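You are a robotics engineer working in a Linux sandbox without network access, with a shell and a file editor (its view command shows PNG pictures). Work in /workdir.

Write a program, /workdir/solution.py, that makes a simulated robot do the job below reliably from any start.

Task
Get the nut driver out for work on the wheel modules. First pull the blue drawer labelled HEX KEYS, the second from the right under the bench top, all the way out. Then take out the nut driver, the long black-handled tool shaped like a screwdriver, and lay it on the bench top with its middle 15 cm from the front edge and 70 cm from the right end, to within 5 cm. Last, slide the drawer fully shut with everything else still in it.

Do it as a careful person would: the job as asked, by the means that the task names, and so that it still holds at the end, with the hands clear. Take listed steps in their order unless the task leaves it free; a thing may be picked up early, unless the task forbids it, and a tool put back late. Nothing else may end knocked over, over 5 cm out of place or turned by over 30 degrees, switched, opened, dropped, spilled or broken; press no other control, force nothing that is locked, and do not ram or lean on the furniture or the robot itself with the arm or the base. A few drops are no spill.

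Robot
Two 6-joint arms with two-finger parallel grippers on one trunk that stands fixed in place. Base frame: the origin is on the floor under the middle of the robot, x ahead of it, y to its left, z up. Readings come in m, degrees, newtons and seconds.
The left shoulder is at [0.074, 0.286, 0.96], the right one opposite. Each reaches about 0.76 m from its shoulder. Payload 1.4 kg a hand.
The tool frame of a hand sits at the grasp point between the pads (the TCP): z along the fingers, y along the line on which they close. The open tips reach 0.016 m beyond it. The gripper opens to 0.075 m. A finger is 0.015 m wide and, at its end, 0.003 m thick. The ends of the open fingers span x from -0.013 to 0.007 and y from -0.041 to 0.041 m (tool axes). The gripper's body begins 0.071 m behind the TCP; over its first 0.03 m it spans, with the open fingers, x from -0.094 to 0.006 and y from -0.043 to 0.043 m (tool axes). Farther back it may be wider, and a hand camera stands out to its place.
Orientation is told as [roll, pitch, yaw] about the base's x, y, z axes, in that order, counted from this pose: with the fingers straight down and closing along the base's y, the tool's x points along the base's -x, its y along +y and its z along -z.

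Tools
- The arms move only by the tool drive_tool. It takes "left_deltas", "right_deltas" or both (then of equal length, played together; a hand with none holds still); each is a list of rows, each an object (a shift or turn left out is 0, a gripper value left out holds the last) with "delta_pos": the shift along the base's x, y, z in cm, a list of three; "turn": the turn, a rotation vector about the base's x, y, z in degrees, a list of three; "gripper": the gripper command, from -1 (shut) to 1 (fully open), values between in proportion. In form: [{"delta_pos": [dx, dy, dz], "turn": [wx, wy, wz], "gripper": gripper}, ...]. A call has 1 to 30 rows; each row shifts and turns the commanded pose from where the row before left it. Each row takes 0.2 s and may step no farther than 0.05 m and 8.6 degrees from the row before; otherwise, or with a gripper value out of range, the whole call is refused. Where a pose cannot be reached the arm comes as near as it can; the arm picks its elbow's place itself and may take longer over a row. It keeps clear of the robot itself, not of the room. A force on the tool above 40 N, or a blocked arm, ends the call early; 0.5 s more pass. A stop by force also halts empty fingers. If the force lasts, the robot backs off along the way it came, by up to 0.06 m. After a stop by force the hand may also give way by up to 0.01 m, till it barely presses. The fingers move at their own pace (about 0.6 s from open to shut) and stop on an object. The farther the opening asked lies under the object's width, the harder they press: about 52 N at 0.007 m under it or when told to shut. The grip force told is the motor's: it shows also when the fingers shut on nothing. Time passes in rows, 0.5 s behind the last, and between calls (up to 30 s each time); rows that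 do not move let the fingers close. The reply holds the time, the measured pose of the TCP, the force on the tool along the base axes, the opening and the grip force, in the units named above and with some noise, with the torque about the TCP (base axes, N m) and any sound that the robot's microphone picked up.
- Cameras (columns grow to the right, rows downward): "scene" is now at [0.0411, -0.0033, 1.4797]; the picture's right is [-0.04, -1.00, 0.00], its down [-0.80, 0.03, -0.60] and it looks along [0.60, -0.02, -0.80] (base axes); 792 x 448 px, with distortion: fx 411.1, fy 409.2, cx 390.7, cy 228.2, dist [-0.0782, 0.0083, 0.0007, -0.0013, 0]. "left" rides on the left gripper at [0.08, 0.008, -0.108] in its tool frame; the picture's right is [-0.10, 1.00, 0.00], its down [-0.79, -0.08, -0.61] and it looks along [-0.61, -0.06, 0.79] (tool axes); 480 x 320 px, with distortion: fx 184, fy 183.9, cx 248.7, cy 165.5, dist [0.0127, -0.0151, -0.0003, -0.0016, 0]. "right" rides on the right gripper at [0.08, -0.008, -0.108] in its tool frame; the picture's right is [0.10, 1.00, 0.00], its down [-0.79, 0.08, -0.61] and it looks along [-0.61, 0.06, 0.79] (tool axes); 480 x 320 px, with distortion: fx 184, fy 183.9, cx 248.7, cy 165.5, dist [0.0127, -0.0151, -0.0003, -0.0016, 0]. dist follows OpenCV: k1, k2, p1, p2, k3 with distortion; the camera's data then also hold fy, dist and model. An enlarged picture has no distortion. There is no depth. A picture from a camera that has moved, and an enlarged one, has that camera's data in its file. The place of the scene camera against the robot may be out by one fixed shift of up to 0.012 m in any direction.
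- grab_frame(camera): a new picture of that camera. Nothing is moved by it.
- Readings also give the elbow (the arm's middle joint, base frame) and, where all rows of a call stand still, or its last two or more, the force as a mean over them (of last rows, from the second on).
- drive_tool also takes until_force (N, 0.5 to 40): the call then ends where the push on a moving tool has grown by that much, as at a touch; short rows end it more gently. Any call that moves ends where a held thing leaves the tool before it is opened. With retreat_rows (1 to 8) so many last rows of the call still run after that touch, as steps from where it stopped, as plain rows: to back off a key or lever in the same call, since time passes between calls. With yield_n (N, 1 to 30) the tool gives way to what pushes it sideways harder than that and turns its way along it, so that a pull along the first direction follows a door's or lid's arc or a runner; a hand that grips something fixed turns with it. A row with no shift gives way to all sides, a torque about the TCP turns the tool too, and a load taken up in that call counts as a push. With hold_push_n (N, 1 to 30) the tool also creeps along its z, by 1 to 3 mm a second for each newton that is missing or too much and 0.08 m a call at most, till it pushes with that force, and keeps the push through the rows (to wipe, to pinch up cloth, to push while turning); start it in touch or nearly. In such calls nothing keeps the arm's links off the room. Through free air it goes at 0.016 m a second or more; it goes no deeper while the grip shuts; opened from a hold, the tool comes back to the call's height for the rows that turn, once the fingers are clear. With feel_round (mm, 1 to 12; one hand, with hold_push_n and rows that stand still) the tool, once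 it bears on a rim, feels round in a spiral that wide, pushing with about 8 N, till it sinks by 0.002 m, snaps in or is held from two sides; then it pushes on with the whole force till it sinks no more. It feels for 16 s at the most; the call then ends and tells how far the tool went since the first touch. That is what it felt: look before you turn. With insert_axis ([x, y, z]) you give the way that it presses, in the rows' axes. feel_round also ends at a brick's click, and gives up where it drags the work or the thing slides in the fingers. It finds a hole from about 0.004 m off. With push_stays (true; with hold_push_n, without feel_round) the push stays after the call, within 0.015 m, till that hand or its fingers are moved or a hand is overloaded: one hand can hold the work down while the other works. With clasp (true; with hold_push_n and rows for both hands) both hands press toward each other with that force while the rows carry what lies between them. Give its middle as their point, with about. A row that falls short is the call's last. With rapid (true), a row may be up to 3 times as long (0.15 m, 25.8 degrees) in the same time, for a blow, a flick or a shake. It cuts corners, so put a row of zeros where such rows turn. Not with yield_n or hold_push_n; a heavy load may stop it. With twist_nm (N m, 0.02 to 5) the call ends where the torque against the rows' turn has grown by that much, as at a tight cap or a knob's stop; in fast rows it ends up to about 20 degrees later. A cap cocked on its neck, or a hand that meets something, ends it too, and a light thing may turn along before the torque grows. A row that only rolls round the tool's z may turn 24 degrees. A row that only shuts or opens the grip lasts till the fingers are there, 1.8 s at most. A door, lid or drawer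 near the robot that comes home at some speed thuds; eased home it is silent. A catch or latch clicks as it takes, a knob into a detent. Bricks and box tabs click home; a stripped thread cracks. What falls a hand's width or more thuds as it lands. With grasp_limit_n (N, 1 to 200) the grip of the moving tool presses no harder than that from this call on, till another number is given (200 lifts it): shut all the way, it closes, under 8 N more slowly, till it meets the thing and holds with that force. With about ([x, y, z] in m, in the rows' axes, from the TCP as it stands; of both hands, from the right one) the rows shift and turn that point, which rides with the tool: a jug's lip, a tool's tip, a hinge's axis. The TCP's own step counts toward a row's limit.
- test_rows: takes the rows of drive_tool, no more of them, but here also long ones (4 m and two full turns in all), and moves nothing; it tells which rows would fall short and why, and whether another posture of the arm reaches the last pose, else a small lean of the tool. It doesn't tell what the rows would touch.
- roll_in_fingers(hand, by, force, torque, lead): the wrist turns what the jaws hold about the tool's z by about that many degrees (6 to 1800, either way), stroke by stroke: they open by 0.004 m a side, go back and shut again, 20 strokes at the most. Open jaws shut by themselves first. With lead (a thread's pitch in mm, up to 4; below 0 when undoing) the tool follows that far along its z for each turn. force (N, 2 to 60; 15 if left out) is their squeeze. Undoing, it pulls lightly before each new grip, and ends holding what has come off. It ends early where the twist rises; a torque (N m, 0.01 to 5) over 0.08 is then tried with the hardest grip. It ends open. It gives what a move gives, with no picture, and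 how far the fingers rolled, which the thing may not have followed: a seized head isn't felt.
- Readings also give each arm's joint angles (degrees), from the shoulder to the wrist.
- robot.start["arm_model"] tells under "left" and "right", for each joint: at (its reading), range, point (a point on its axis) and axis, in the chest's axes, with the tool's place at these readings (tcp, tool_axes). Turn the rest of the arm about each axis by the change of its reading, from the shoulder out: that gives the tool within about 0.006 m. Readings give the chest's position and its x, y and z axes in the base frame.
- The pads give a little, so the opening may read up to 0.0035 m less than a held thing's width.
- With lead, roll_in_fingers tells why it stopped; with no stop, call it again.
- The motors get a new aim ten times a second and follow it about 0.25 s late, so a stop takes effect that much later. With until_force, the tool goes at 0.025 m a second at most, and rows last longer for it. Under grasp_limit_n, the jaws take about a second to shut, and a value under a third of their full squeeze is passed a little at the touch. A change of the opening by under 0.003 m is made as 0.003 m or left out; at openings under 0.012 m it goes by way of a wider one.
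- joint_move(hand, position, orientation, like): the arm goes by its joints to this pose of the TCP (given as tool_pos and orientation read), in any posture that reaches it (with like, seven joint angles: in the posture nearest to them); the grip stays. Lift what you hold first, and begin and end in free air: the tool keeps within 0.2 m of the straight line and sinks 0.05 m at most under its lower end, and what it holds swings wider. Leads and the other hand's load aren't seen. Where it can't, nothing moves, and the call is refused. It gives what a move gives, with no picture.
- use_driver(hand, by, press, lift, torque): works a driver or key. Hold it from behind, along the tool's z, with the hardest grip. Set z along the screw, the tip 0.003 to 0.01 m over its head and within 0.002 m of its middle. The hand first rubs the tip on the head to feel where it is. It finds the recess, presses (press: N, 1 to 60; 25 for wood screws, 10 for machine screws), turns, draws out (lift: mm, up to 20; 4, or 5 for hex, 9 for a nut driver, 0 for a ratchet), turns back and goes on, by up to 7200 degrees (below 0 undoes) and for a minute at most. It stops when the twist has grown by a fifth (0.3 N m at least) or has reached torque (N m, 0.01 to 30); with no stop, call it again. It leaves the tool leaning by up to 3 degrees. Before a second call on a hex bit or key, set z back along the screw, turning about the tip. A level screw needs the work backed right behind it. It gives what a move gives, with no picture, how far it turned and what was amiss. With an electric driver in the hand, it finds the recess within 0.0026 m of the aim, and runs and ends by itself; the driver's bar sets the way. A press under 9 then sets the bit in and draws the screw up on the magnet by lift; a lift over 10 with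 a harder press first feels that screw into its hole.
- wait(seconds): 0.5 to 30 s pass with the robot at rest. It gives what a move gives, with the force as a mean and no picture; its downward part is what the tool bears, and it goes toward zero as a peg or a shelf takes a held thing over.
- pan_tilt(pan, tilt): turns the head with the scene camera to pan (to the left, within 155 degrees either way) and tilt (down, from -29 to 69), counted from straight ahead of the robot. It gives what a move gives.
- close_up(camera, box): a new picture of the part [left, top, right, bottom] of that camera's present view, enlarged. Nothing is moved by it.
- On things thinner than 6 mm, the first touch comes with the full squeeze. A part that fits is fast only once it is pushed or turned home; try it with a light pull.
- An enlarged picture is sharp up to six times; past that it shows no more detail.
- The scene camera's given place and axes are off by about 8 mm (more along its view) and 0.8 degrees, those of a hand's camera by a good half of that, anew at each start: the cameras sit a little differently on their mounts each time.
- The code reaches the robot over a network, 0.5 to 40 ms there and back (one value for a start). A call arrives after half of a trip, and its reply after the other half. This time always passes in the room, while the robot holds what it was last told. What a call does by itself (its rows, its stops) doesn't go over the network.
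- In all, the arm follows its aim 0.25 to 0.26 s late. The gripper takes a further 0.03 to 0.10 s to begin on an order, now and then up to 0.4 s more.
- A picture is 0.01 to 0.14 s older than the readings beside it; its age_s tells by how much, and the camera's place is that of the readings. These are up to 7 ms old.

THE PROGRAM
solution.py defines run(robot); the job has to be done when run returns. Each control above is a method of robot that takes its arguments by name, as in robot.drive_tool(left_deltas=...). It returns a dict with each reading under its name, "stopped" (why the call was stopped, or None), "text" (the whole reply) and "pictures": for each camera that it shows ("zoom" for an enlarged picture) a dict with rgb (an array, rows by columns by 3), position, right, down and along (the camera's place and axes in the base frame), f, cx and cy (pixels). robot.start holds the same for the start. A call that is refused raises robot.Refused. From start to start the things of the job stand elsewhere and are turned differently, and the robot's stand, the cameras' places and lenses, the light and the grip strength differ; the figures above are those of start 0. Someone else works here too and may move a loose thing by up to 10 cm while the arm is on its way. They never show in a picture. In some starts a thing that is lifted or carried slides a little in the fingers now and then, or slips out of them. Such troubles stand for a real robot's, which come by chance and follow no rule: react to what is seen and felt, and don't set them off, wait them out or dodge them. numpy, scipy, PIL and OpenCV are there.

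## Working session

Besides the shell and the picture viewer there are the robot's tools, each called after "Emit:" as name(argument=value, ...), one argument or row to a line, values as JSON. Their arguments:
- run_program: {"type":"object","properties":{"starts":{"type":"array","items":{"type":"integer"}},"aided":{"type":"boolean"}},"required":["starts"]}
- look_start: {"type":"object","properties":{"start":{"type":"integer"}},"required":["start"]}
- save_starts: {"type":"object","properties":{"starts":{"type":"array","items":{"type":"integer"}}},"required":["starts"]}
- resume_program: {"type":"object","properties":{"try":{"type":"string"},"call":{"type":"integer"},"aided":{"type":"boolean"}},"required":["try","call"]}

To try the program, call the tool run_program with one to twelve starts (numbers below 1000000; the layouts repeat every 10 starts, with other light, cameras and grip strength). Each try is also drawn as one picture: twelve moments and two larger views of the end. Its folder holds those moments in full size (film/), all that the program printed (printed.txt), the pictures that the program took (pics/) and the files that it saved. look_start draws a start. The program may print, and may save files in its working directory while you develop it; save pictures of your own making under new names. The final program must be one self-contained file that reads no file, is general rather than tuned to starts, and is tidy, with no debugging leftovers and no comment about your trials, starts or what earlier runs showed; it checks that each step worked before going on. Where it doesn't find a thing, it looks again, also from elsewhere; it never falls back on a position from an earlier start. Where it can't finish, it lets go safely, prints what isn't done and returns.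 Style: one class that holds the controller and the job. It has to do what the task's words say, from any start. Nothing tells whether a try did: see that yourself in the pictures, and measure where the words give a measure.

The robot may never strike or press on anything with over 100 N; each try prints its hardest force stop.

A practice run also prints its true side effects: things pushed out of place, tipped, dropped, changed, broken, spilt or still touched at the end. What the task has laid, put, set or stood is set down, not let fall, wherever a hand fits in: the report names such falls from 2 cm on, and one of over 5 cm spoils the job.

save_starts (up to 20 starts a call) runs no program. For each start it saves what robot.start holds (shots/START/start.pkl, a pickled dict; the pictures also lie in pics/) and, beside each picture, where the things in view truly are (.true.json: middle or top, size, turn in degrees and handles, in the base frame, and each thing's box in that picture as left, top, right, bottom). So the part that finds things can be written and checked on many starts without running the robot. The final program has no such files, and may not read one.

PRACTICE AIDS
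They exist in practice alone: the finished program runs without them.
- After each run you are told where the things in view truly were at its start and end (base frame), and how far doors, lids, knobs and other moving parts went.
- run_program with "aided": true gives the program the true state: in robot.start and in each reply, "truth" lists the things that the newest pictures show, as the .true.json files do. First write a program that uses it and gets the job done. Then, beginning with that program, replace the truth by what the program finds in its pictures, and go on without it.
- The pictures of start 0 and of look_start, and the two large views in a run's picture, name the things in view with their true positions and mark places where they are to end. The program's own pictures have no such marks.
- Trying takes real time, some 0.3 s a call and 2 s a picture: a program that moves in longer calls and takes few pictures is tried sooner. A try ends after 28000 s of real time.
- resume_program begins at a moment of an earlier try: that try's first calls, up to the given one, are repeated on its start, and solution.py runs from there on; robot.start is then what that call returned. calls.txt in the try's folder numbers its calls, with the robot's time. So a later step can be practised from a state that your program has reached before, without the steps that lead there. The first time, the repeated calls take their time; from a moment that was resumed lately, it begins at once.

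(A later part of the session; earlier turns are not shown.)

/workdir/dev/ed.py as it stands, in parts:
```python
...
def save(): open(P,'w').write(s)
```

View /workdir/runs/018_start105/film.png

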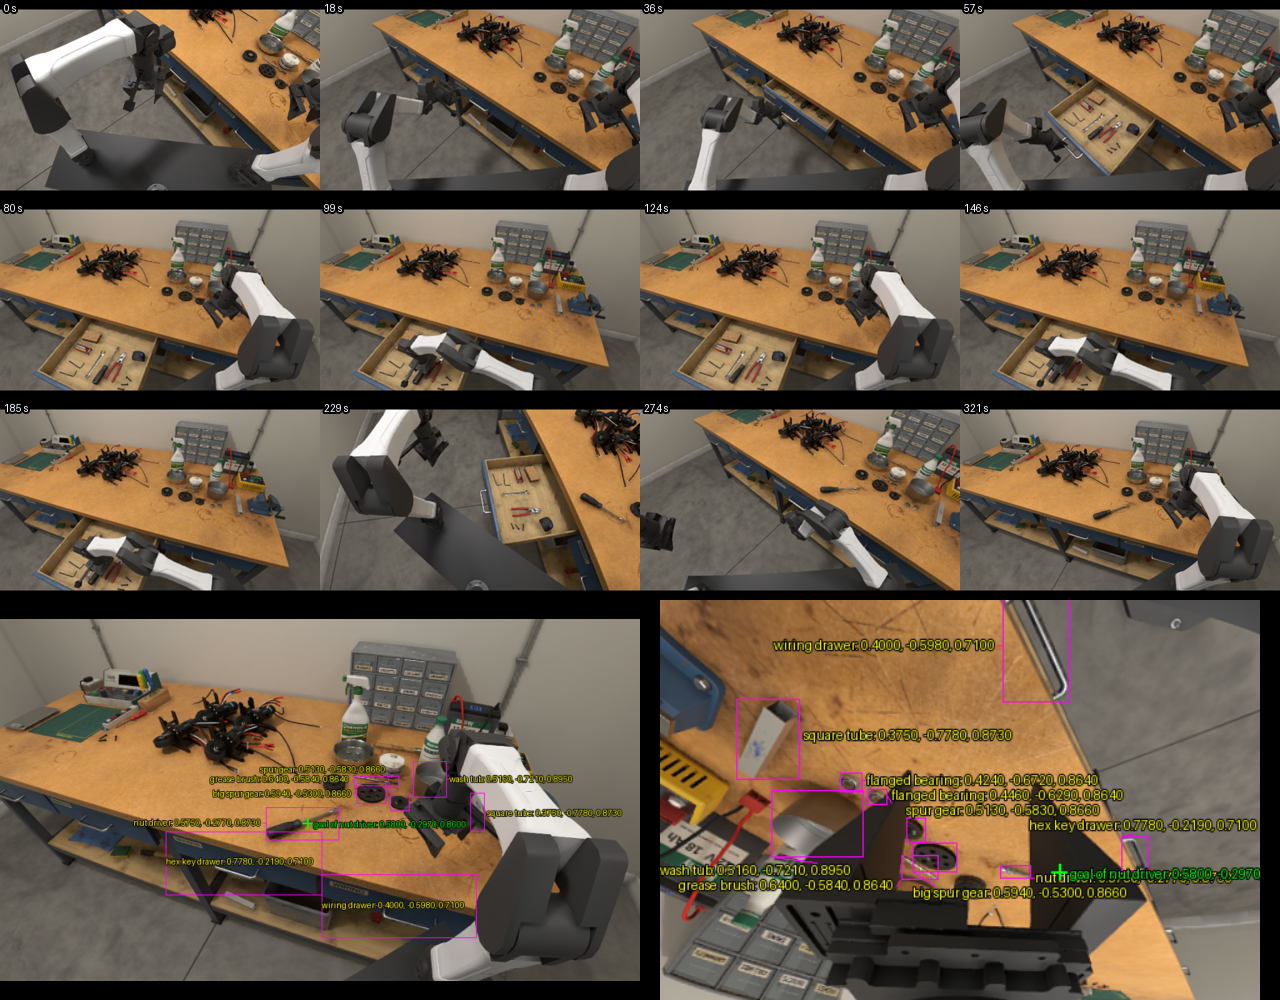

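```bash
cd /workdir; cat > dev/seq.py <<'E'
import sys,glob,itertools
for d in sorted(glob.glob('runs/%s_start*'%sys.argv[1])):
    if len(sys.argv)>2 and d.split('start')[1] not in sys.argv[2:]: continue
    t0=0; out=[]
    for l in open(d+'/calls.txt'):
        p=l.split()
        if len(p)<4: continue
        t=float(p[1]); k=p[3]
        out.append({'close_up':'Z','grab_frame':'G','pan_tilt':''}.get(k,'.' if t-t0<1.25 else '%.1f'%(t-t0))); t0=t
    s=' '.join(k if (n:=len(list(g)))==1 else '%sx%d'%(k,n) for k,g in itertools.groupby(o for o in out if o))
    print(d.split('start')[1],s[s.index('Z'):],'\n')
E
python3 dev/seq.py 018 100 101 104 105 107 108 109
```

```text
100 Zx2 . 6.8 2.1 G 1.8 .x12 2.5 2.6 2.5 1.4 .x18 1.4 . 1.7 2.7 6.2 Zx3 1.3 6.5 2.2 G 1.5 G . 1.5 .x12 1.4 2.0 2.8 6.6 5.1 2.0 .x9 1.5 . 5.7 Zx2 . 5.6 . G . G . 1.5 .x9 2.0 .x2 2.0 .x9 1.5 . 5.9 Zx2 . 6.3 1.7 1.8 1.7 . 2.6x2 2.5 1.4 . 1.4 1.5 2.8 6.7 . Z 1.4 4.5 2.1 2.0 .x41 2.0 3.0 4.6 1.3 Zx2 

101 Zx2 1.3 5.9 2.2 G 1.8 .x15 2.5 2.6x2 1.4 .x22 1.3 . 1.7 2.7 3.0 Zx3 1.4 4.7 2.2 G 1.3 G . 1.6 .x14 1.5 1.9 2.8 5.3 2.0 .x15 1.5x2 . 3.4 Zx2 1.5 3.3 . G . G . 1.6 .x16 1.5 1.9 .x2 2.0 .x17 1.5 . 3.4 Zx2 . 3.1 1.9 1.8x2 . 2.6x2 2.5 1.4 .x2 1.6 3.0 5.7 Z 1.3 4.3 2.1 2.0 .x49 1.9 3.1 4.2 . Zx2 

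104 Zx2 . 6.5 2.2 G 2.0 .x21 2.5 2.6 2.5 1.4 .x30 1.3 . 1.7 2.8 6.3 Z . 6.5 1.8 G 1.8 .x22 1.8 2.4 6.2 Zx3 . 4.6 2.2 G 1.3 G . 1.5 .x12 1.4 2.0 2.8 3.8 1.9 .x12 2.0 1.6 . 5.3 Zx2 . 6.2 1.8x2 1.9 . 2.4 2.6 2.5 1.4 .x2 1.6 3.1 6.4 Z 1.3 4.5 2.1 2.0 .x44 1.9 3.1 4.6 . Zx2 

105 Zx2 1.3 5.3 2.1 G 1.9 .x12 2.6 2.5 2.6 1.3 .x23 1.5 . 1.7 2.7 3.2 Zx3 1.3 5.2 2.1 G 1.5 G . 1.6 .x11 1.5 1.9 .x2 1.6 2.2 5.7 Zx3 1.4 5.5 2.1 G 1.4 G . 1.6 .x12 2.0 1.9 . 1.6x2 5.6 Zx3 1.4 5.5 2.1 G 1.4 G . 1.5 .x11 1.5 1.9 2.9 4.0 1.9 .x16 1.5 . 4.6 Zx2 . 3.3 1.7x2 1.8 . 2.5 2.6 2.5 1.3 .x2 1.5 2.8 5.2 Z 1.3 4.6 2.1 2.0 .x40 1.9 3.1 4.6 . Zx2 

107 Zx2 . 5.7 2.1 G 1.8 .x18 1.5 2.9 6.0 Zx3 . 5.6 2.2 G 1.8 .x17 2.5x2 2.6 1.3 .x23 1.3 1.4 1.7 2.6 3.1 Zx3 . 5.0 1.9 G 1.4 G . 1.6 .x10 1.5 1.9 2.7 4.0 2.0 .x12 1.3 1.5 . 4.6 Zx2 . 3.1 1.7x3 . 2.5x2 2.6 1.3 . 1.3 1.5 2.8 5.8 Z 1.3 4.3 2.1 1.9 .x47 1.9 3.0 4.4 . Zx2 

108 Zx2 1.3 6.5 2.2 G 1.9 .x10 2.6x2 2.5 1.4 .x17 1.5 . 1.7 2.5 6.2 Zx3 . 5.3 2.2 G 1.5 G . 1.6 .x10 1.5 1.9 2.8 4.0 2.0 .x11 1.6 . 4.6 Zx2 . 6.4 1.7 1.8 1.7 . 2.5 2.6x2 1.3 .x2 1.6 2.6 6.5 Z 1.3 4.7 2.1 2.0 .x42 2.0 3.1 4.7 . Zx3 . 3.5 . G 1.3 G . 1.6 .x13 1.9 .x2 2.0 .x10 1.6 . 3.9 Z 

109 Zx2 1.3 6.7 2.2 G 1.9 .x12 2.6 2.5 2.6 1.3 .x22 1.5 . 1.5 2.6 6.4 Zx3 . 4.9 1.9 G 1.3 G . 1.6 .x14 1.4 2.0 3.0 4.0 2.0 .x16 1.5 . 4.6 Zx2 . 6.4 1.6 . 1.4 .x3 1.8 1.4 6.4 Zx3 . 6.4 1.7 G 1.6 .x13 2.5 2.6 2.5 1.4 .x2 1.6 2.8 6.6 Z 1.3 4.2 2.1 2.0 .x35 1.9 3.1 4.2 . Zx3 . 4.7 . G . G . 1.7 .x14 2.0 . 1.4 1.9 .x16 1.6 . 4.3 Z 
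```

```bash
cd /workdir; for s in 108 109; do ls runs/018_start$s/pics/*_zoom.png | xargs -n1 basename | tr '\n' ' '; echo; done; python3 - <<'E'
import glob
from PIL import Image
rows=[]
for s,idx in ((108,(5,9,11)),(109,(5,12,14))):
    z=sorted(glob.glob(f'runs/018_start{s}/pics/*_zoom.png'))
    rows.append([Image.open(z[i]).convert('RGB').resize((528,298)) for i in idx])
W=Image.new('RGB',(528*3,596))
for r,row in enumerate(rows):
    for c,im in enumerate(row): W.paste(im,(528*c,298*r))
W.save('m1.png')
E
```

```text
017_zoom.png 019_zoom.png 072_zoom.png 074_zoom.png 077_zoom.png 123_zoom.png 126_zoom.png 146_zoom.png 204_zoom.png 206_zoom.png 208_zoom.png 251_zoom.png 
009_zoom.png 011_zoom.png 072_zoom.png 074_zoom.png 077_zoom.png 133_zoom.png 136_zoom.png 151_zoom.png 153_zoom.png 155_zoom.png 188_zoom.png 237_zoom.png 239_zoom.png 241_zoom.png 291_zoom.png 
```

View /workdir/m1.png

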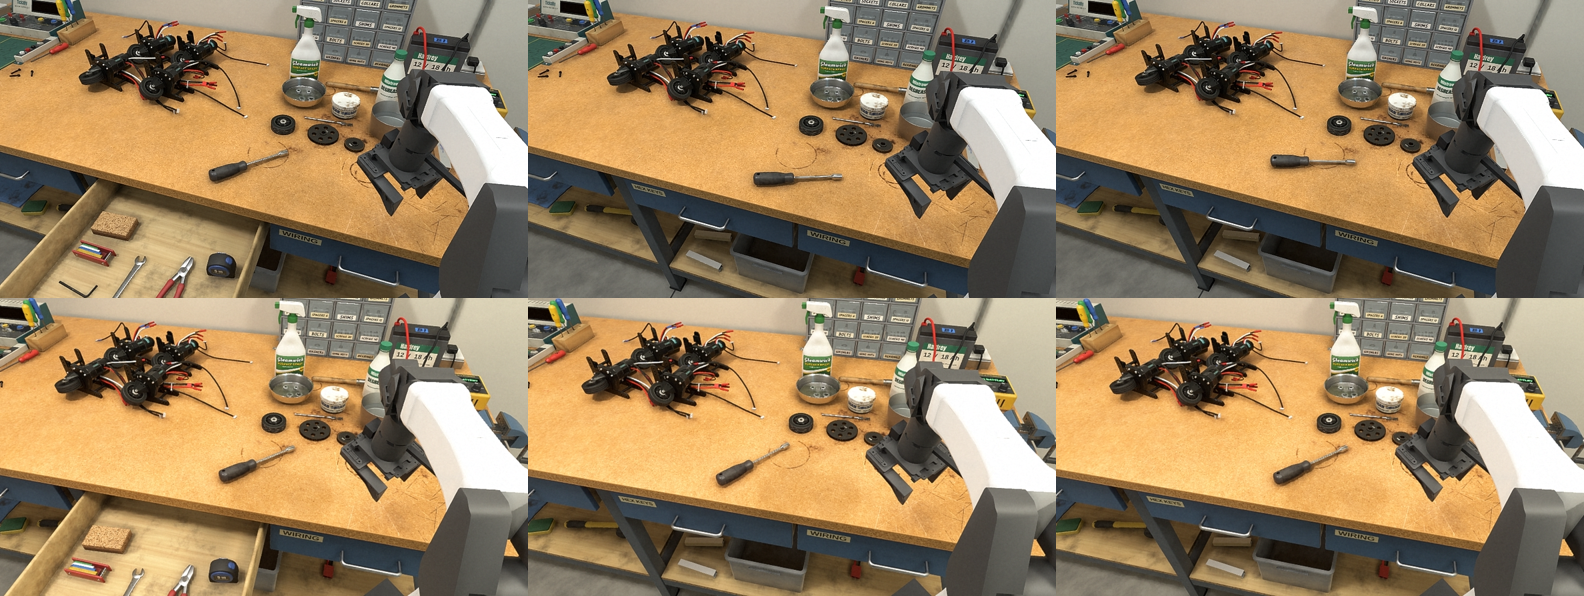

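```bash
cd /workdir && md5sum solution.py dev/job.py && wc -l solution.py && ls runs | tail -15 && ls runs/018_start108 runs/018_start108/film && cat runs/018_start108/printed.txt | tail -20
```

```text
762111c83c1257de2b1ef9cb9b66c401  solution.py
762111c83c1257de2b1ef9cb9b66c401  dev/job.py
933 solution.py
017_start34
017_start37
017_start39
017_start40
017_start47
018_start100
018_start101
018_start102
018_start103
018_start104
018_start105
018_start106
018_start107
018_start108
018_start109
runs/018_start108:
calls.txt
film
film.png
pics
printed.txt
solution.py

runs/018_start108/film:
00_0s.png
01_15s.png
02_22s.png
03_48s.png
04_64s.png
05_90s.png
06_109s.png
07_137s.png
08_164s.png
09_203s.png
10_241s.png
11_292s.png
Done: the nut driver lies in its place and the drawer is shut.
```

```bash
cd /workdir && cat solution.py
```

```text
"""Open the HEX KEYS drawer, lay its nut driver on the bench top and shut the drawer.

The left hand works the drawer and the right hand carries the nut driver.
Bench coordinates: x runs inward from the front edge, y leftward from the right end,
z upward from the floor. Lengths are in metres, angles in degrees.
"""
import itertools

import cv2
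import numpy as np
from scipy.spatial.transform import Rotation

UP = np.array([0.0, 0.0, 1.0])
FINGERS_DOWN = np.diag([-1.0, 1.0, -1.0])


class NutDriverJob:
    """Controller, sight and job. A step that cannot be done raises RuntimeError."""

    # The bench and its drawers.
    TOP_Z, TOP_UNDER_Z = 0.86, 0.82
    BAR_X, BAR_Y, BAR_Z, BAR_LENGTH = -0.014, 0.895, 0.724, 0.14
    DRAWER_WIDTH, DRAWER_STROKE = 0.5, 0.4
    DRAWER_FACE, DRAWER_FLOOR_Z, DRAWER_RIM_Z = 0.034, 0.689, 0.78

    # The nut driver, measured from the middle of its handle toward its socket.
    HANDLE_RADIUS, BUTT, MIDDLE, TIP = 0.015, -0.055, 0.06, 0.174
    GRIP_PLACES = (0.01, -0.01, -0.03)  # best balanced first
    GOAL = (0.15, 0.70)

    # The hands. HAND holds spheres (x, y, z, radius in the tool frame) that cover one.
    PARK = {"left": (0.22, 0.45, 1.02), "right": (0.25, -0.48, 1.02)}
    HAND = np.array([
        [-0.020, -0.038, -0.030, 0.018], [-0.020, 0.038, -0.030, 0.018],
        [-0.040, -0.045, -0.060, 0.018], [-0.040, 0.045, -0.060, 0.018],
        [-0.078, -0.030, -0.087, 0.020], [-0.078, 0.030, -0.087, 0.020],
        [-0.010, -0.030, -0.087, 0.020], [-0.010, 0.030, -0.087, 0.020],
        [-0.044, 0.000, -0.125, 0.040], [-0.044, 0.000, -0.185, 0.055],
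        [0.080, 0.000, -0.108, 0.022]])
    FINGER = np.array([[0.011, -0.003, 0.02], [0.011, 0.008, 0.02], [-0.02, -0.003, 0.02],
                       [0.011, 0.04, -0.071], [-0.04, -0.003, -0.055]])
    PALM = np.array([-0.02, 0.0, -0.047])
    ELBOW, ELBOW_RANGE = 3, (35.0, 166.0)  # a straighter arm sways
    SAG = 0.012  # the fingers hang about this much lower than they read
    FINGERTIP = 0.016
    BAR_IN_GRIP, BAR_ASIDE = 0.008, 0.03
    SHUT_PITCH, OPEN_PITCHES = 20, (68, 71, 74)
    HOVERS = (0.1, 0.045)
    CARRY_Z = 0.955

    def __init__(self, robot):
        self.robot = robot
        self.state = robot.start
        self.aim = {hand: self.pose(hand) for hand in self.PARK}
        self.corner = np.zeros(3)
        self.axes = np.eye(3)
        self.shut_bar = None
        self.bar = None
        self.bar_grip = None
        self.last_hold = None
        self.missed_places = []
        self.eye_error = np.zeros(3)
        self.arm_offset = np.zeros(3)  # from where the head sees a thing to where the right arm finds it

    # ------------------------------------------------------------------ geometry

    @staticmethod
    def turn(axis, degrees):
        return Rotation.from_rotvec(np.radians(degrees) * np.asarray(axis, float)).as_matrix()

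    @staticmethod
    def unit(vector):
        return vector / np.linalg.norm(vector)

    def to_base(self, points):
        return self.corner + np.asarray(points, float) @ self.axes.T

    def to_bench(self, points):
        return (np.asarray(points, float) - self.corner) @ self.axes

    def forward(self, hand, joints):
        """Tool positions, tool axes, joint places and joint axes for rows of joint angles."""
        model = self.robot.start["arm_model"][hand]
        count = len(joints)
        turned = np.tile(np.array(self.robot.start["chest axes"]).T, (count, 1, 1))
        shift = np.tile(np.array(self.robot.start["chest position"]), (count, 1))
        places, axes = [], []
        for angles, point, axis in zip((joints - model["at"]).T, np.array(model["point"]),
                                       np.array(model["axis"])):
            places.append(turned @ point + shift)
            axes.append(turned @ axis)
            turned = turned @ self.turn(axis, angles[:, None])
            shift = places[-1] - turned @ point
        return (turned @ np.array(model["tcp"]) + shift, turned @ np.array(model["tool_axes"]).T,
                np.stack(places, 1), np.stack(axes, 1))

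    def solve(self, hand, poses):
        """Joint angles for poses, and the degrees each has to spare (negative: out of reach)."""
        model = self.robot.start["arm_model"][hand]
        positions, frames = (np.array(part) for part in zip(*poses))
        low, high = np.array(model["range"]).T
        movable = high > low
        joints = np.tile(np.clip([0.0, 30.0, 0.0, 90.0, 30.0, 90.0, 0.0], low, high), (len(poses), 1))
        for _ in range(40):
            tool, frame, places, axes = self.forward(hand, joints)
            twist = Rotation.from_matrix(frames @ frame.transpose(0, 2, 1)).as_rotvec()
            error = np.hstack([positions - tool, 0.2 * twist])
            jacobian = np.concatenate([np.cross(axes, tool[:, None] - places), 0.2 * axes], 2)
            normal = jacobian @ jacobian.transpose(0, 2, 1) + 2e-4 * np.eye(len(low))
            step = np.degrees(np.linalg.solve(normal, jacobian @ error[..., None])[..., 0])
            step /= np.maximum(1.0, np.abs(step).max(1, keepdims=True) / 15.0)
            joints = np.clip(joints + step, low, high)
        low[self.ELBOW], high[self.ELBOW] = self.ELBOW_RANGE
        spare = np.minimum(joints - low, high - joints)[:, movable].min(1)
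        missed = 1000 * np.linalg.norm(error, axis=1)
        return joints, np.where(missed < 2.0, spare, np.minimum(spare, 0.0) - missed)

    def clearance(self, poses):
        """How far a hand at each pose stays from the bench top and the open drawer's walls."""
        positions, frames = (np.array(part) for part in zip(*poses))
        points = self.to_bench(positions[:, None] + self.HAND[:, :3] @ frames.transpose(0, 2, 1))
        x, y, _ = self.to_bench(self.bar)
        front, right, left = x + self.DRAWER_FACE, y - self.DRAWER_WIDTH / 2, y + self.DRAWER_WIDTH / 2
        rim = self.DRAWER_RIM_Z
        boxes = np.array([[(0.0, 0.0, rim), (1.0, 3.0, self.TOP_Z)],
                          [(front, right, 0.0), (front + 0.03, left, rim)],
                          [(front, right, 0.0), (1.0, right + 0.025, rim)],
                          [(front, left - 0.025, 0.0), (1.0, left, rim)]])
        points = points[:, :, None]
        gaps = np.linalg.norm(points - np.clip(points, boxes[:, 0], boxes[:, 1]), axis=3)
        return (gaps.min(2) - self.HAND[:, 3]).min(1)

    # ------------------------------------------------------------------ motion

    def pose(self, hand):
        frame = Rotation.from_euler("xyz", self.state[hand + "_orientation"], degrees=True).as_matrix()
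        return np.array(self.state[hand + "_tool_pos"]), frame @ FINGERS_DOWN

    def gap(self, hand):
        return self.state[hand + "_finger_gap"]

    def squeezing(self, hand):
        return self.state[hand + "_finger_force"] > 10.0

    def drive(self, hand, poses):
        """Command one pose a row. False if the robot cut the motion short."""
        for first in range(0, len(poses), 30):
            rows = []
            for position, frame in poses[first:first + 30]:
                last_position, last_frame = self.aim[hand]
                twist = Rotation.from_matrix(frame @ last_frame.T).as_rotvec(degrees=True)
                rows.append({"delta_pos": (100 * (position - last_position)).tolist(), "turn": twist.tolist()})
                self.aim[hand] = (position, frame)
            self.state = self.robot.drive_tool(**{hand + "_deltas": rows})
            if self.state["stopped"] or "out of reach" in self.state["text"]:
                self.aim[hand] = self.pose(hand)
            if self.state["stopped"]:
                return False
        return True

    def follow(self, hand, path, speed):
        """Go along path(share of the way, 0 to 1), easing in and out; speed is the peak in m/s."""
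        shares = np.linspace(0.0, 1.0, 41)
        positions, frames = (np.array(part) for part in zip(*map(path, shares)))
        turns = Rotation.from_matrix(frames[1:] @ frames[:-1].transpose(0, 2, 1)).magnitude()
        rows = np.maximum(np.linalg.norm(np.diff(positions, axis=0), axis=1) / (0.2 * speed),
                          np.degrees(turns) / 7.5)
        rows = np.concatenate([[0.0], np.cumsum(rows + 1e-6)])
        count = int(np.ceil(rows[-1] * np.pi / 2))
        eased = rows[-1] * (1 - np.cos(np.pi * np.arange(1, count + 1) / count)) / 2
        return self.drive(hand, [path(share) for share in np.interp(eased, rows, shares)])

    def blend(self, start, end, share):
        twist = Rotation.from_matrix(end[1] @ start[1].T).as_rotvec(degrees=True)
        return start[0] + share * (end[0] - start[0]), self.turn(twist, share) @ start[1]

    def move(self, hand, pose, speed=0.15):
        """Go to the pose in a straight line."""
        start = self.aim[hand]
        return self.follow(hand, lambda share: self.blend(start, pose, share), speed)

    def shift(self, hand, by, speed=0.1):
        position, frame = self.aim[hand]
        return self.move(hand, (position + by, frame), speed)

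    def swing(self, hand, pose, speed=0.22):
        """Go to the pose along a straight line in joint space."""
        start_position, start_frame = self.aim[hand]
        first = np.array(self.state[hand + "_joint angles"])
        last = self.solve(hand, [pose])[0][0]
        positions, frames = self.forward(hand, first[None])[:2]
        offset = (start_position - positions[0], start_frame @ frames[0].T)

        def path(share):
            position, frame = self.forward(hand, (first + share * (last - first))[None])[:2]
            rest = self.blend(offset, (np.zeros(3), np.eye(3)), share)
            return position[0] + rest[0], rest[1] @ frame[0]

        return self.follow(hand, path, speed)

    def steer(self, hand, pose, speed=0.08):
        """Go so that the hand comes to read this pose, allowing for how it trails its command."""
        return self.move(hand, (pose[0] + self.aim[hand][0] - self.pose(hand)[0], pose[1]), speed)

    def relax(self, hand):
        """Bring the command back to where the hand is, so that it no longer presses."""
        return self.move(hand, self.pose(hand), 0.05)

    def feel(self, hand, way, limit, step=0.003, least_bend=0.0, least_push=-np.inf):
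        """Step along a direction until the hand stops following. True if it met something.

        Joint friction swamps the force reading, so the travel of the steps decides. The steps end
        at the elbow's least bend, and go on against whatever resists with less than the least push.
        """
        travels, pushes = [], []
        while len(travels) * step < limit and self.state[hand + "_joint angles"][self.ELBOW] > least_bend:
            before = self.pose(hand)[0]
            position, frame = self.aim[hand]
            if not self.drive(hand, [(position + share * step * way, frame) for share in (0.5, 1.0)]):
                return "force" in self.state["stopped"]
            travels.append((self.pose(hand)[0] - before) @ way / step)
            pushes.append(-way @ self.state[hand + "_contact_force"])
            if len(travels) > 2 and pushes[-1] > least_push:
                growth = pushes[-1] - np.median(pushes[:-1])
                if sum(travels[-2:]) < 0.7 or growth > (6.0 if travels[-1] < 0.5 else 16.0):
                    return True
        return False

    def fingers(self, hand, gap):
        """Set the opening; 0 shuts with the full squeeze."""
        self.state = self.robot.drive_tool(**{hand + "_deltas": [{"gripper": gap / 0.0375 - 1}]})

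    def shoulder(self, hand):
        return self.forward(hand, np.array([self.state[hand + "_joint angles"]]))[2][0, 0]

    def within_reach(self, hand, position, frame):
        """The pose, with the fingers leant away from the shoulder as far as it takes to reach it."""
        hinge = self.unit(np.cross(position - self.shoulder(hand), UP))
        poses = [(position, self.turn(hinge, lean) @ frame) for lean in range(0, 50, 4)]
        return poses[int(np.argmax(np.minimum(self.solve(hand, poses)[1], 15.0)))]

    def rise(self, hand):
        """Lift the hand above the level of the bench top."""
        position, frame = self.aim[hand]
        if position[2] > self.CARRY_Z:
            return True
        return self.move(hand, self.within_reach(hand, np.append(position[:2], self.CARRY_Z), frame))

    def park(self, hand):
        home = self.within_reach(hand, np.array(self.PARK[hand]), FINGERS_DOWN)
        for _ in range(3):
            self.rise(hand)
            self.swing(hand, home)
            if np.linalg.norm(self.pose(hand)[0] - home[0]) < 0.03:
                return
        raise RuntimeError(f"the {hand} arm could not be moved clear")

    # ------------------------------------------------------------------ cameras

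    @staticmethod
    def project(picture, points):
        """Pixels of base-frame points; those outside the lens's field land outside the picture."""
        view = (points - picture["position"]) @ np.array([picture[k] for k in ("right", "down", "along")]).T
        depth = np.maximum(view[..., 2], 1e-3)
        x, y = view[..., 0] / depth, view[..., 1] / depth
        k1, k2, p1, p2 = picture.get("dist", np.zeros(4))[:4]
        r2 = x * x + y * y
        radial = 1 + k1 * r2 + k2 * r2 * r2
        column = picture["cx"] + picture["f"] * (x * radial + 2 * p1 * x * y + p2 * (r2 + 2 * x * x))
        row = picture["cy"] + picture.get("fy", picture["f"]) * (
            y * radial + p1 * (r2 + 2 * y * y) + 2 * p2 * x * y)
        return np.where((r2 < 3.3)[..., None], np.stack([column, row], -1), -100.0)

    def sample(self, picture, points, blur=0.8):
        """Log colours that the picture shows at a grid of points, and which of them it shows."""
        pixels = self.project(picture, points).astype(np.float32)
        image = cv2.GaussianBlur(picture["rgb"].astype(np.float32), (0, 0), blur)
        height, width = image.shape[:2]
        seen = ((pixels >= 0) & (pixels <= (width - 1, height - 1))).all(-1)
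        colours = cv2.remap(image, pixels, None, cv2.INTER_LINEAR, borderMode=cv2.BORDER_REPLICATE)
        return np.log(colours + 4.0), seen

    @staticmethod
    def grid(origin, first, firsts, second, seconds):
        return origin + firsts[:, None, None] * first + seconds[None, :, None] * second

    def wood_and_blue(self, picture, points):
        """Where the grid shows wood, where blue paint, and where it is in the picture at all."""
        whole = np.log(picture["rgb"][::4, ::4] + 4.0)
        tints = whole[..., 0] - whole[..., 2]
        grey = np.median(tints[(tints > -0.15) & (tints < 0.42)])
        colours, seen = self.sample(picture, points)
        tint = colours[..., 0] - colours[..., 2] - grey
        return seen & (tint > 0.27), seen & (tint < -0.3), seen

    def snap(self, camera):
        return self.robot.grab_frame(camera=camera)["pictures"][camera]

    def snap_past_fingers(self, hand):
        """A picture from the hand's camera, with the dark gripper painted white."""
< truncated lines 301-644 >
...he black handle that lies near this cell and angle."""
        body = points[cv2.morphologyEx(np.uint8(black), cv2.MORPH_OPEN, np.ones((5, 5), np.uint8)) > 0]
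        middle, axis = points[row, column], self.axes @ (np.cos(angle), np.sin(angle), 0.0)
        for _ in range(3):
            along, across = (body - middle) @ axis, (body - middle) @ np.cross(UP, axis)
            own = body[(np.abs(along) < 0.064) & (np.abs(across) < 0.02)]
            if len(own) < 100:
                break
            middle = own.mean(0)
            axis = np.linalg.svd(own - middle, full_matrices=False)[2][0]
            middle = middle + axis * np.percentile((own - middle) @ axis, (2, 98)).mean()
        return middle, axis

    def shaft_evidence(self, points, other, middle, axis):
        """How much of a thin shaft shows beyond the handle in this direction (up to 1)."""
        alongs, acrosses = np.arange(0.07, self.TIP - 0.01, 0.002), np.array([-0.016, -0.003, 0.0, 0.003, 0.016])
        best = 0.0
        for swerve in range(-6, 7, 2):
            way = self.turn(UP, swerve) @ axis
            spots = self.grid(middle, way, alongs, np.cross(UP, way), acrosses)
            cells = np.float32((spots - points[0, 0]) @ self.axes[:, 1::-1] / 0.002)
            marks = cv2.remap(np.uint8(other), cells, None, cv2.INTER_NEAREST)
            best = max(best, marks[:, 1:4].max(1).mean() - marks[:, ::4].min(1).mean())
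        return best

    def look_from_hand(self, point):
        """A picture of the point from the right hand's camera, held well above it."""
        ahead = (point - self.shoulder("right")) * (1, 1, 0)
        frame = self.turn(UP, np.degrees(np.arctan2(ahead[1], ahead[0]))) @ FINGERS_DOWN
        position = np.append((point - 0.15 * self.unit(ahead))[:2], 1.02)
        self.fingers("right", 0.075)
        self.swing("right", self.within_reach("right", position, frame))
        picture = self.snap_past_fingers("right")
        self.park("right")
        return picture

    def drivers_in(self, area, from_hand):
        """(score up to 2, handle's middle, axis toward the socket) of all that looks like the driver there."""
        centre, half_x, half_y = area
        picture = (self.look_from_hand(centre) if from_hand
                   else self.close_look(centre, np.hypot(half_x, half_y) + 0.03))
        points, black, other = self.survey_surface(picture, centre, half_x + 0.15, half_y + 0.15)
        finds = []
        for score, row, column, angle in self.handle_candidates(black):
            middle, axis = self.fit_handle(points, black, row, column, angle)
            outside = (np.abs((middle - centre) @ self.axes[:, :2]) > (half_x, half_y)).any()
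            if outside or (not from_hand and self.hidden_by_arm(picture["position"], middle)):
                continue
            shaft, side = max((self.shaft_evidence(points, other, middle, side * axis), side) for side in (1, -1))
            if score + shaft > 1.45:
                finds.append((score + shaft, middle, side * axis))
        return finds

    def find_driver(self, *areas):
        """The handle's middle, the axis toward the socket and whether the head saw it; None if not found.

        The head looks first, and the hand's camera as long as there is doubt.
        """
        best_score, best = 0.0, None
        for from_hand, area in itertools.product((False, True), areas):
            for score, middle, axis in self.drivers_in(area, from_hand):
                if score > best_score:
                    best_score, best = score, (middle, axis, not from_hand)
            if best_score > 1.75:
                break
        return best

    def goal(self):
        return self.to_base((*self.GOAL, self.TOP_Z + self.HANDLE_RADIUS))

    def bench_area(self):
        return self.goal(), 0.2, 0.3

    def drawer_area(self):
        x, y, _ = self.to_bench(self.bar)
        front = x + self.DRAWER_FACE + 0.01
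        centre = self.to_base(((front + 0.1) / 2, y, self.DRAWER_FLOOR_Z + self.HANDLE_RADIUS))
        return centre, (0.1 - front) / 2, self.DRAWER_WIDTH / 2 - 0.01

    def handle_below(self, hand, middle, axis, tolerance):
        """The handle as the hand's camera sees it near the expected place, or None."""
        points, black, _ = self.survey_surface(self.snap_past_fingers(hand), middle, 0.13, 0.13)
        for _, row, column, angle in self.handle_candidates(black):
            found, way = self.fit_handle(points, black, row, column, angle)
            if np.linalg.norm(found - middle) < tolerance and abs(way @ axis) > 0.93:
                return found, way * np.sign(way @ axis)
        return None

    # ------------------------------------------------------------------ carrying the nut driver

    def driver_pose(self, middle, axis, place, side, pitch, roll):
        """The hand's pose at this place along the handle: rolled about its axis and pitched along it."""
        lying = np.column_stack([axis, np.cross(UP, axis), UP])
        frame = lying @ self.turn((1, 0, 0), roll) @ self.turn((0, 1, 0), pitch) @ np.diag([side, -side, -1.0])
        return middle + place * axis + self.SAG * UP - 0.006 * frame[:, 2], frame

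    def choose_grip(self, hand, middle, axis):
        """The most upright grip that the arm reaches with the hand clear of the furniture."""
        costs = {place: 8 * rank + 24 * self.missed_places.count(place)
                 for rank, place in enumerate(self.GRIP_PLACES)}
        grips = list(itertools.product(costs, (-1, 1), (0, -10, 10, -20, 20, -30, 30), range(-40, 41, 5)))
        poses = [self.driver_pose(middle, axis, *grip) for grip in grips]
        hovers = [(position - self.HOVERS[0] * frame[:, 2], frame) for position, frame in poses]
        aboves = [(position + 0.06 * UP, frame) for position, frame in hovers]
        spare = self.solve(hand, poses + hovers)[1].reshape(2, -1).min(0)
        room = self.clearance(poses + hovers + aboves).reshape(3, -1).min(0)
        merit = (np.minimum(spare, 22.0) + 1000 * np.minimum(room, 0.03) * (middle[2] < self.TOP_Z)
                 - [costs[place] + 0.4 * abs(pitch) + 0.8 * abs(roll) for place, _, pitch, roll in grips])
        merit[(spare < 0.0) | (room < -0.003)] = -np.inf
        return grips[int(np.argmax(merit))] if np.isfinite(merit.max()) else None

    def choose_laying(self, hand, grip, old_axis):
        """The driver's axis and the hand's roll for laying it in its place, clear of other things."""
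        spot = self.goal()
        points, _, other = self.survey_surface(self.close_look(spot, 0.25), spot, 0.2, 0.2)
        taken = points[cv2.morphologyEx(np.uint8(other), cv2.MORPH_OPEN, np.ones((3, 3), np.uint8)) > 0]
        layings, poses, costs = [], [], []
        for heading in range(0, 360, 15):
            axis = self.turn(UP, heading) @ self.axes[:, 0]
            middle = spot - self.MIDDLE * axis
            beyond = np.clip((taken - middle) @ axis, self.BUTT, self.TIP)[:, None] * axis
            free = np.linalg.norm(taken - middle - beyond, axis=1).min(initial=0.05)
            turning = np.degrees(np.arccos(np.clip(axis @ old_axis, -1.0, 1.0)))
            for roll in range(-35, 36, 5):
                layings.append((axis, roll))
                poses.append(self.driver_pose(middle, axis, *grip[:3], roll))
                costs.append(0.5 * abs(roll) + 0.2 * abs(roll - grip[3]) + 0.04 * turning - 500 * free)
        hovers = [(position + 0.02 * UP - 0.05 * frame[:, 2], frame) for position, frame in poses]
        spare = self.solve(hand, poses + hovers)[1].reshape(2, -1).min(0)
        merit = np.where(spare > 0.0, np.minimum(spare, 22.0) - costs, -np.inf)
        return layings[int(np.argmax(merit))] if np.isfinite(merit.max()) else None

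    def holds_driver(self, hand):
        return 0.018 < self.gap(hand) < 0.04

    def sight_handle(self, hand, middle, axis, grip):
        """Come down over the handle and find it with the hand's camera; None if it is not there.

        The hand leans otherwise than it reads, which displaces a sighting in proportion to its
        height. Two sightings are therefore extrapolated to the handle's own level.
        """
        sightings = []
        for height, tolerance in zip(self.HOVERS, (0.06, 0.025)):
            position, frame = self.driver_pose(middle, axis, *grip)
            hover = position - height * frame[:, 2]
            if not sightings:
                above = np.append(hover[:2], max(hover[2] + 0.03, self.CARRY_Z))
                self.swing(hand, self.within_reach(hand, above, frame))
            if not self.move(hand, (hover, frame)):
                return None
            seen = self.handle_below(hand, middle + self.SAG * UP, axis, tolerance)
            if seen is None:
                return None
            middle, axis = seen[0] - self.SAG * UP, seen[1]
            sightings.append(middle)
        high, low = self.HOVERS
        return middle + (middle - sightings[0]) * low / (high - low), axis

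    def pick(self, hand, middle, axis, grip):
        """Grip the handle. Its middle and its axis as the arm then reads them, or None."""
        self.fingers(hand, 0.075)
        seen = self.sight_handle(hand, middle, axis, grip)
        if seen is None:
            return None
        middle, axis = seen
        position, frame = self.driver_pose(middle, axis, *grip)
        self.fingers(hand, 0.054)
        self.steer(hand, (position - 0.022 * frame[:, 2], frame), 0.05)
        self.feel(hand, frame[:, 2], 0.05)
        if (position - self.pose(hand)[0]) @ frame[:, 2] < 0.028:  # else a finger stands on something
            self.fingers(hand, 0.0)
            if self.holds_driver(hand):
                self.missed_places.clear()
                return seen
        self.missed_places.append(grip[0])
        return None

    def carry(self, hand, middle, axis, pose):
        """Lift the held driver clear of the bench's edge and set it down. False if that failed."""
        self.shift(hand, 0.05 * UP, 0.06)
        ends = self.to_bench([middle + self.BUTT * axis, middle + self.TIP * axis])
        overhang = ends[:, 0].max() + 0.04
        if middle[2] < self.TOP_UNDER_Z and overhang > 0 and self.holds_driver(hand):
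            self.shift(hand, -overhang * self.axes[:, 0])
        low, frame = pose[0] + 0.02 * UP, pose[1]
        for step in (lambda: self.rise(hand), lambda: self.swing(hand, (low - 0.05 * frame[:, 2], frame), 0.18),
                     lambda: self.move(hand, (low, frame), 0.06), lambda: self.feel(hand, -UP, 0.07)):
            if not (self.holds_driver(hand) and step()):
                return False
        self.relax(hand)
        return self.holds_driver(hand)

    def let_go(self, hand):
        """Lower whatever is still held until it rests, then open and draw the hand away."""
        if self.squeezing(hand) and self.gap(hand) > 0.003:
            self.feel(hand, -UP, 0.3, 0.005)
            self.relax(hand)
        self.release(hand)

    def release(self, hand):
        self.fingers(hand, 0.07 if self.pose(hand)[0][2] > self.TOP_Z else 0.054)
        self.shift(hand, -0.045 * self.aim[hand][1][:, 2] + 0.012 * UP)
        self.park(hand)

    def fetch(self, middle, axis, seen_by_head):
        """One go at bringing the driver to its place. True if it was set down there."""
        hand = "right"
        grip = self.choose_grip(hand, middle, axis)
        laying = grip and self.choose_laying(hand, grip, axis)
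        if not laying:
            raise RuntimeError("the nut driver or its place is out of reach")
        gripped = self.pick(hand, middle, axis, grip)
        if gripped:
            if seen_by_head and np.linalg.norm(gripped[0] - middle) < 0.03:
                self.arm_offset = gripped[0] - middle
            position, frame = self.pose(hand)
            place = (position + 0.006 * frame[:, 2] - gripped[0]) @ gripped[1]
            new_axis, roll = laying
            new_middle = self.goal() + self.arm_offset - self.MIDDLE * new_axis
            if self.carry(hand, *gripped, self.driver_pose(new_middle, new_axis, place, *grip[1:3], roll)):
                self.release(hand)
                return True
        self.let_go(hand)
        return False

    def bring_to_place(self, driver, areas):
        """Fetch the driver until it has been set down and is seen to lie in its place."""
        layings = 0
        for _ in range(14):
            if driver is None:
                raise RuntimeError("the nut driver was not found")
            set_down = self.fetch(*driver)
            layings += set_down
            driver = self.find_driver(*areas)
            if set_down and self.in_place(driver, 0.03 if layings < 3 else 0.042):
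                return
        raise RuntimeError("the nut driver could not be laid in its place")

    def in_place(self, driver, tolerance):
        return driver is not None and np.linalg.norm(driver[0] + self.MIDDLE * driver[1] - self.goal()) < tolerance

    def lay_out_driver(self):
        self.bring_to_place(self.find_driver(self.drawer_area()), (self.bench_area(), self.drawer_area()))

    def check_driver(self):
        """Look once more at the driver, and lay it anew if it has been moved meanwhile."""
        driver = self.find_driver(self.bench_area())
        if not self.in_place(driver, 0.042):
            self.bring_to_place(driver, (self.bench_area(),))

    # ------------------------------------------------------------------ the job

    def get_ready(self):
        for hand in self.PARK:
            self.park(hand)
        self.find_bench()
        self.find_drawer()
        self.choose_bar_grip()

    def stand_down(self):
        """Set down or let go of whatever a hand still holds, and move that hand clear."""
        try:
            if self.squeezing("left"):
                self.leave_bar()
            if self.squeezing("right"):
                self.let_go("right")
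        except (RuntimeError, self.robot.Refused) as trouble:
            print(f"The hands may not be clear: {trouble}.")

    def attempt(self, step, what):
        try:
            step()
            return True
        except (RuntimeError, self.robot.Refused) as trouble:
            self.stand_down()
            print(f"Not done: {what} ({trouble}).")
            return False

    def run(self):
        whole = "opening the drawer, laying out the nut driver and shutting the drawer"
        if not (self.attempt(self.get_ready, whole) and self.attempt(self.open_drawer, whole)):
            return
        laid = self.attempt(self.lay_out_driver, "laying out the nut driver")
        shut = self.attempt(self.shut_drawer, "shutting the drawer")
        if laid and self.attempt(self.check_driver, "laying out the nut driver") and shut:
            print("Done: the nut driver lies in its place and the drawer is shut.")


def run(robot):
    NutDriverJob(robot).run()
```

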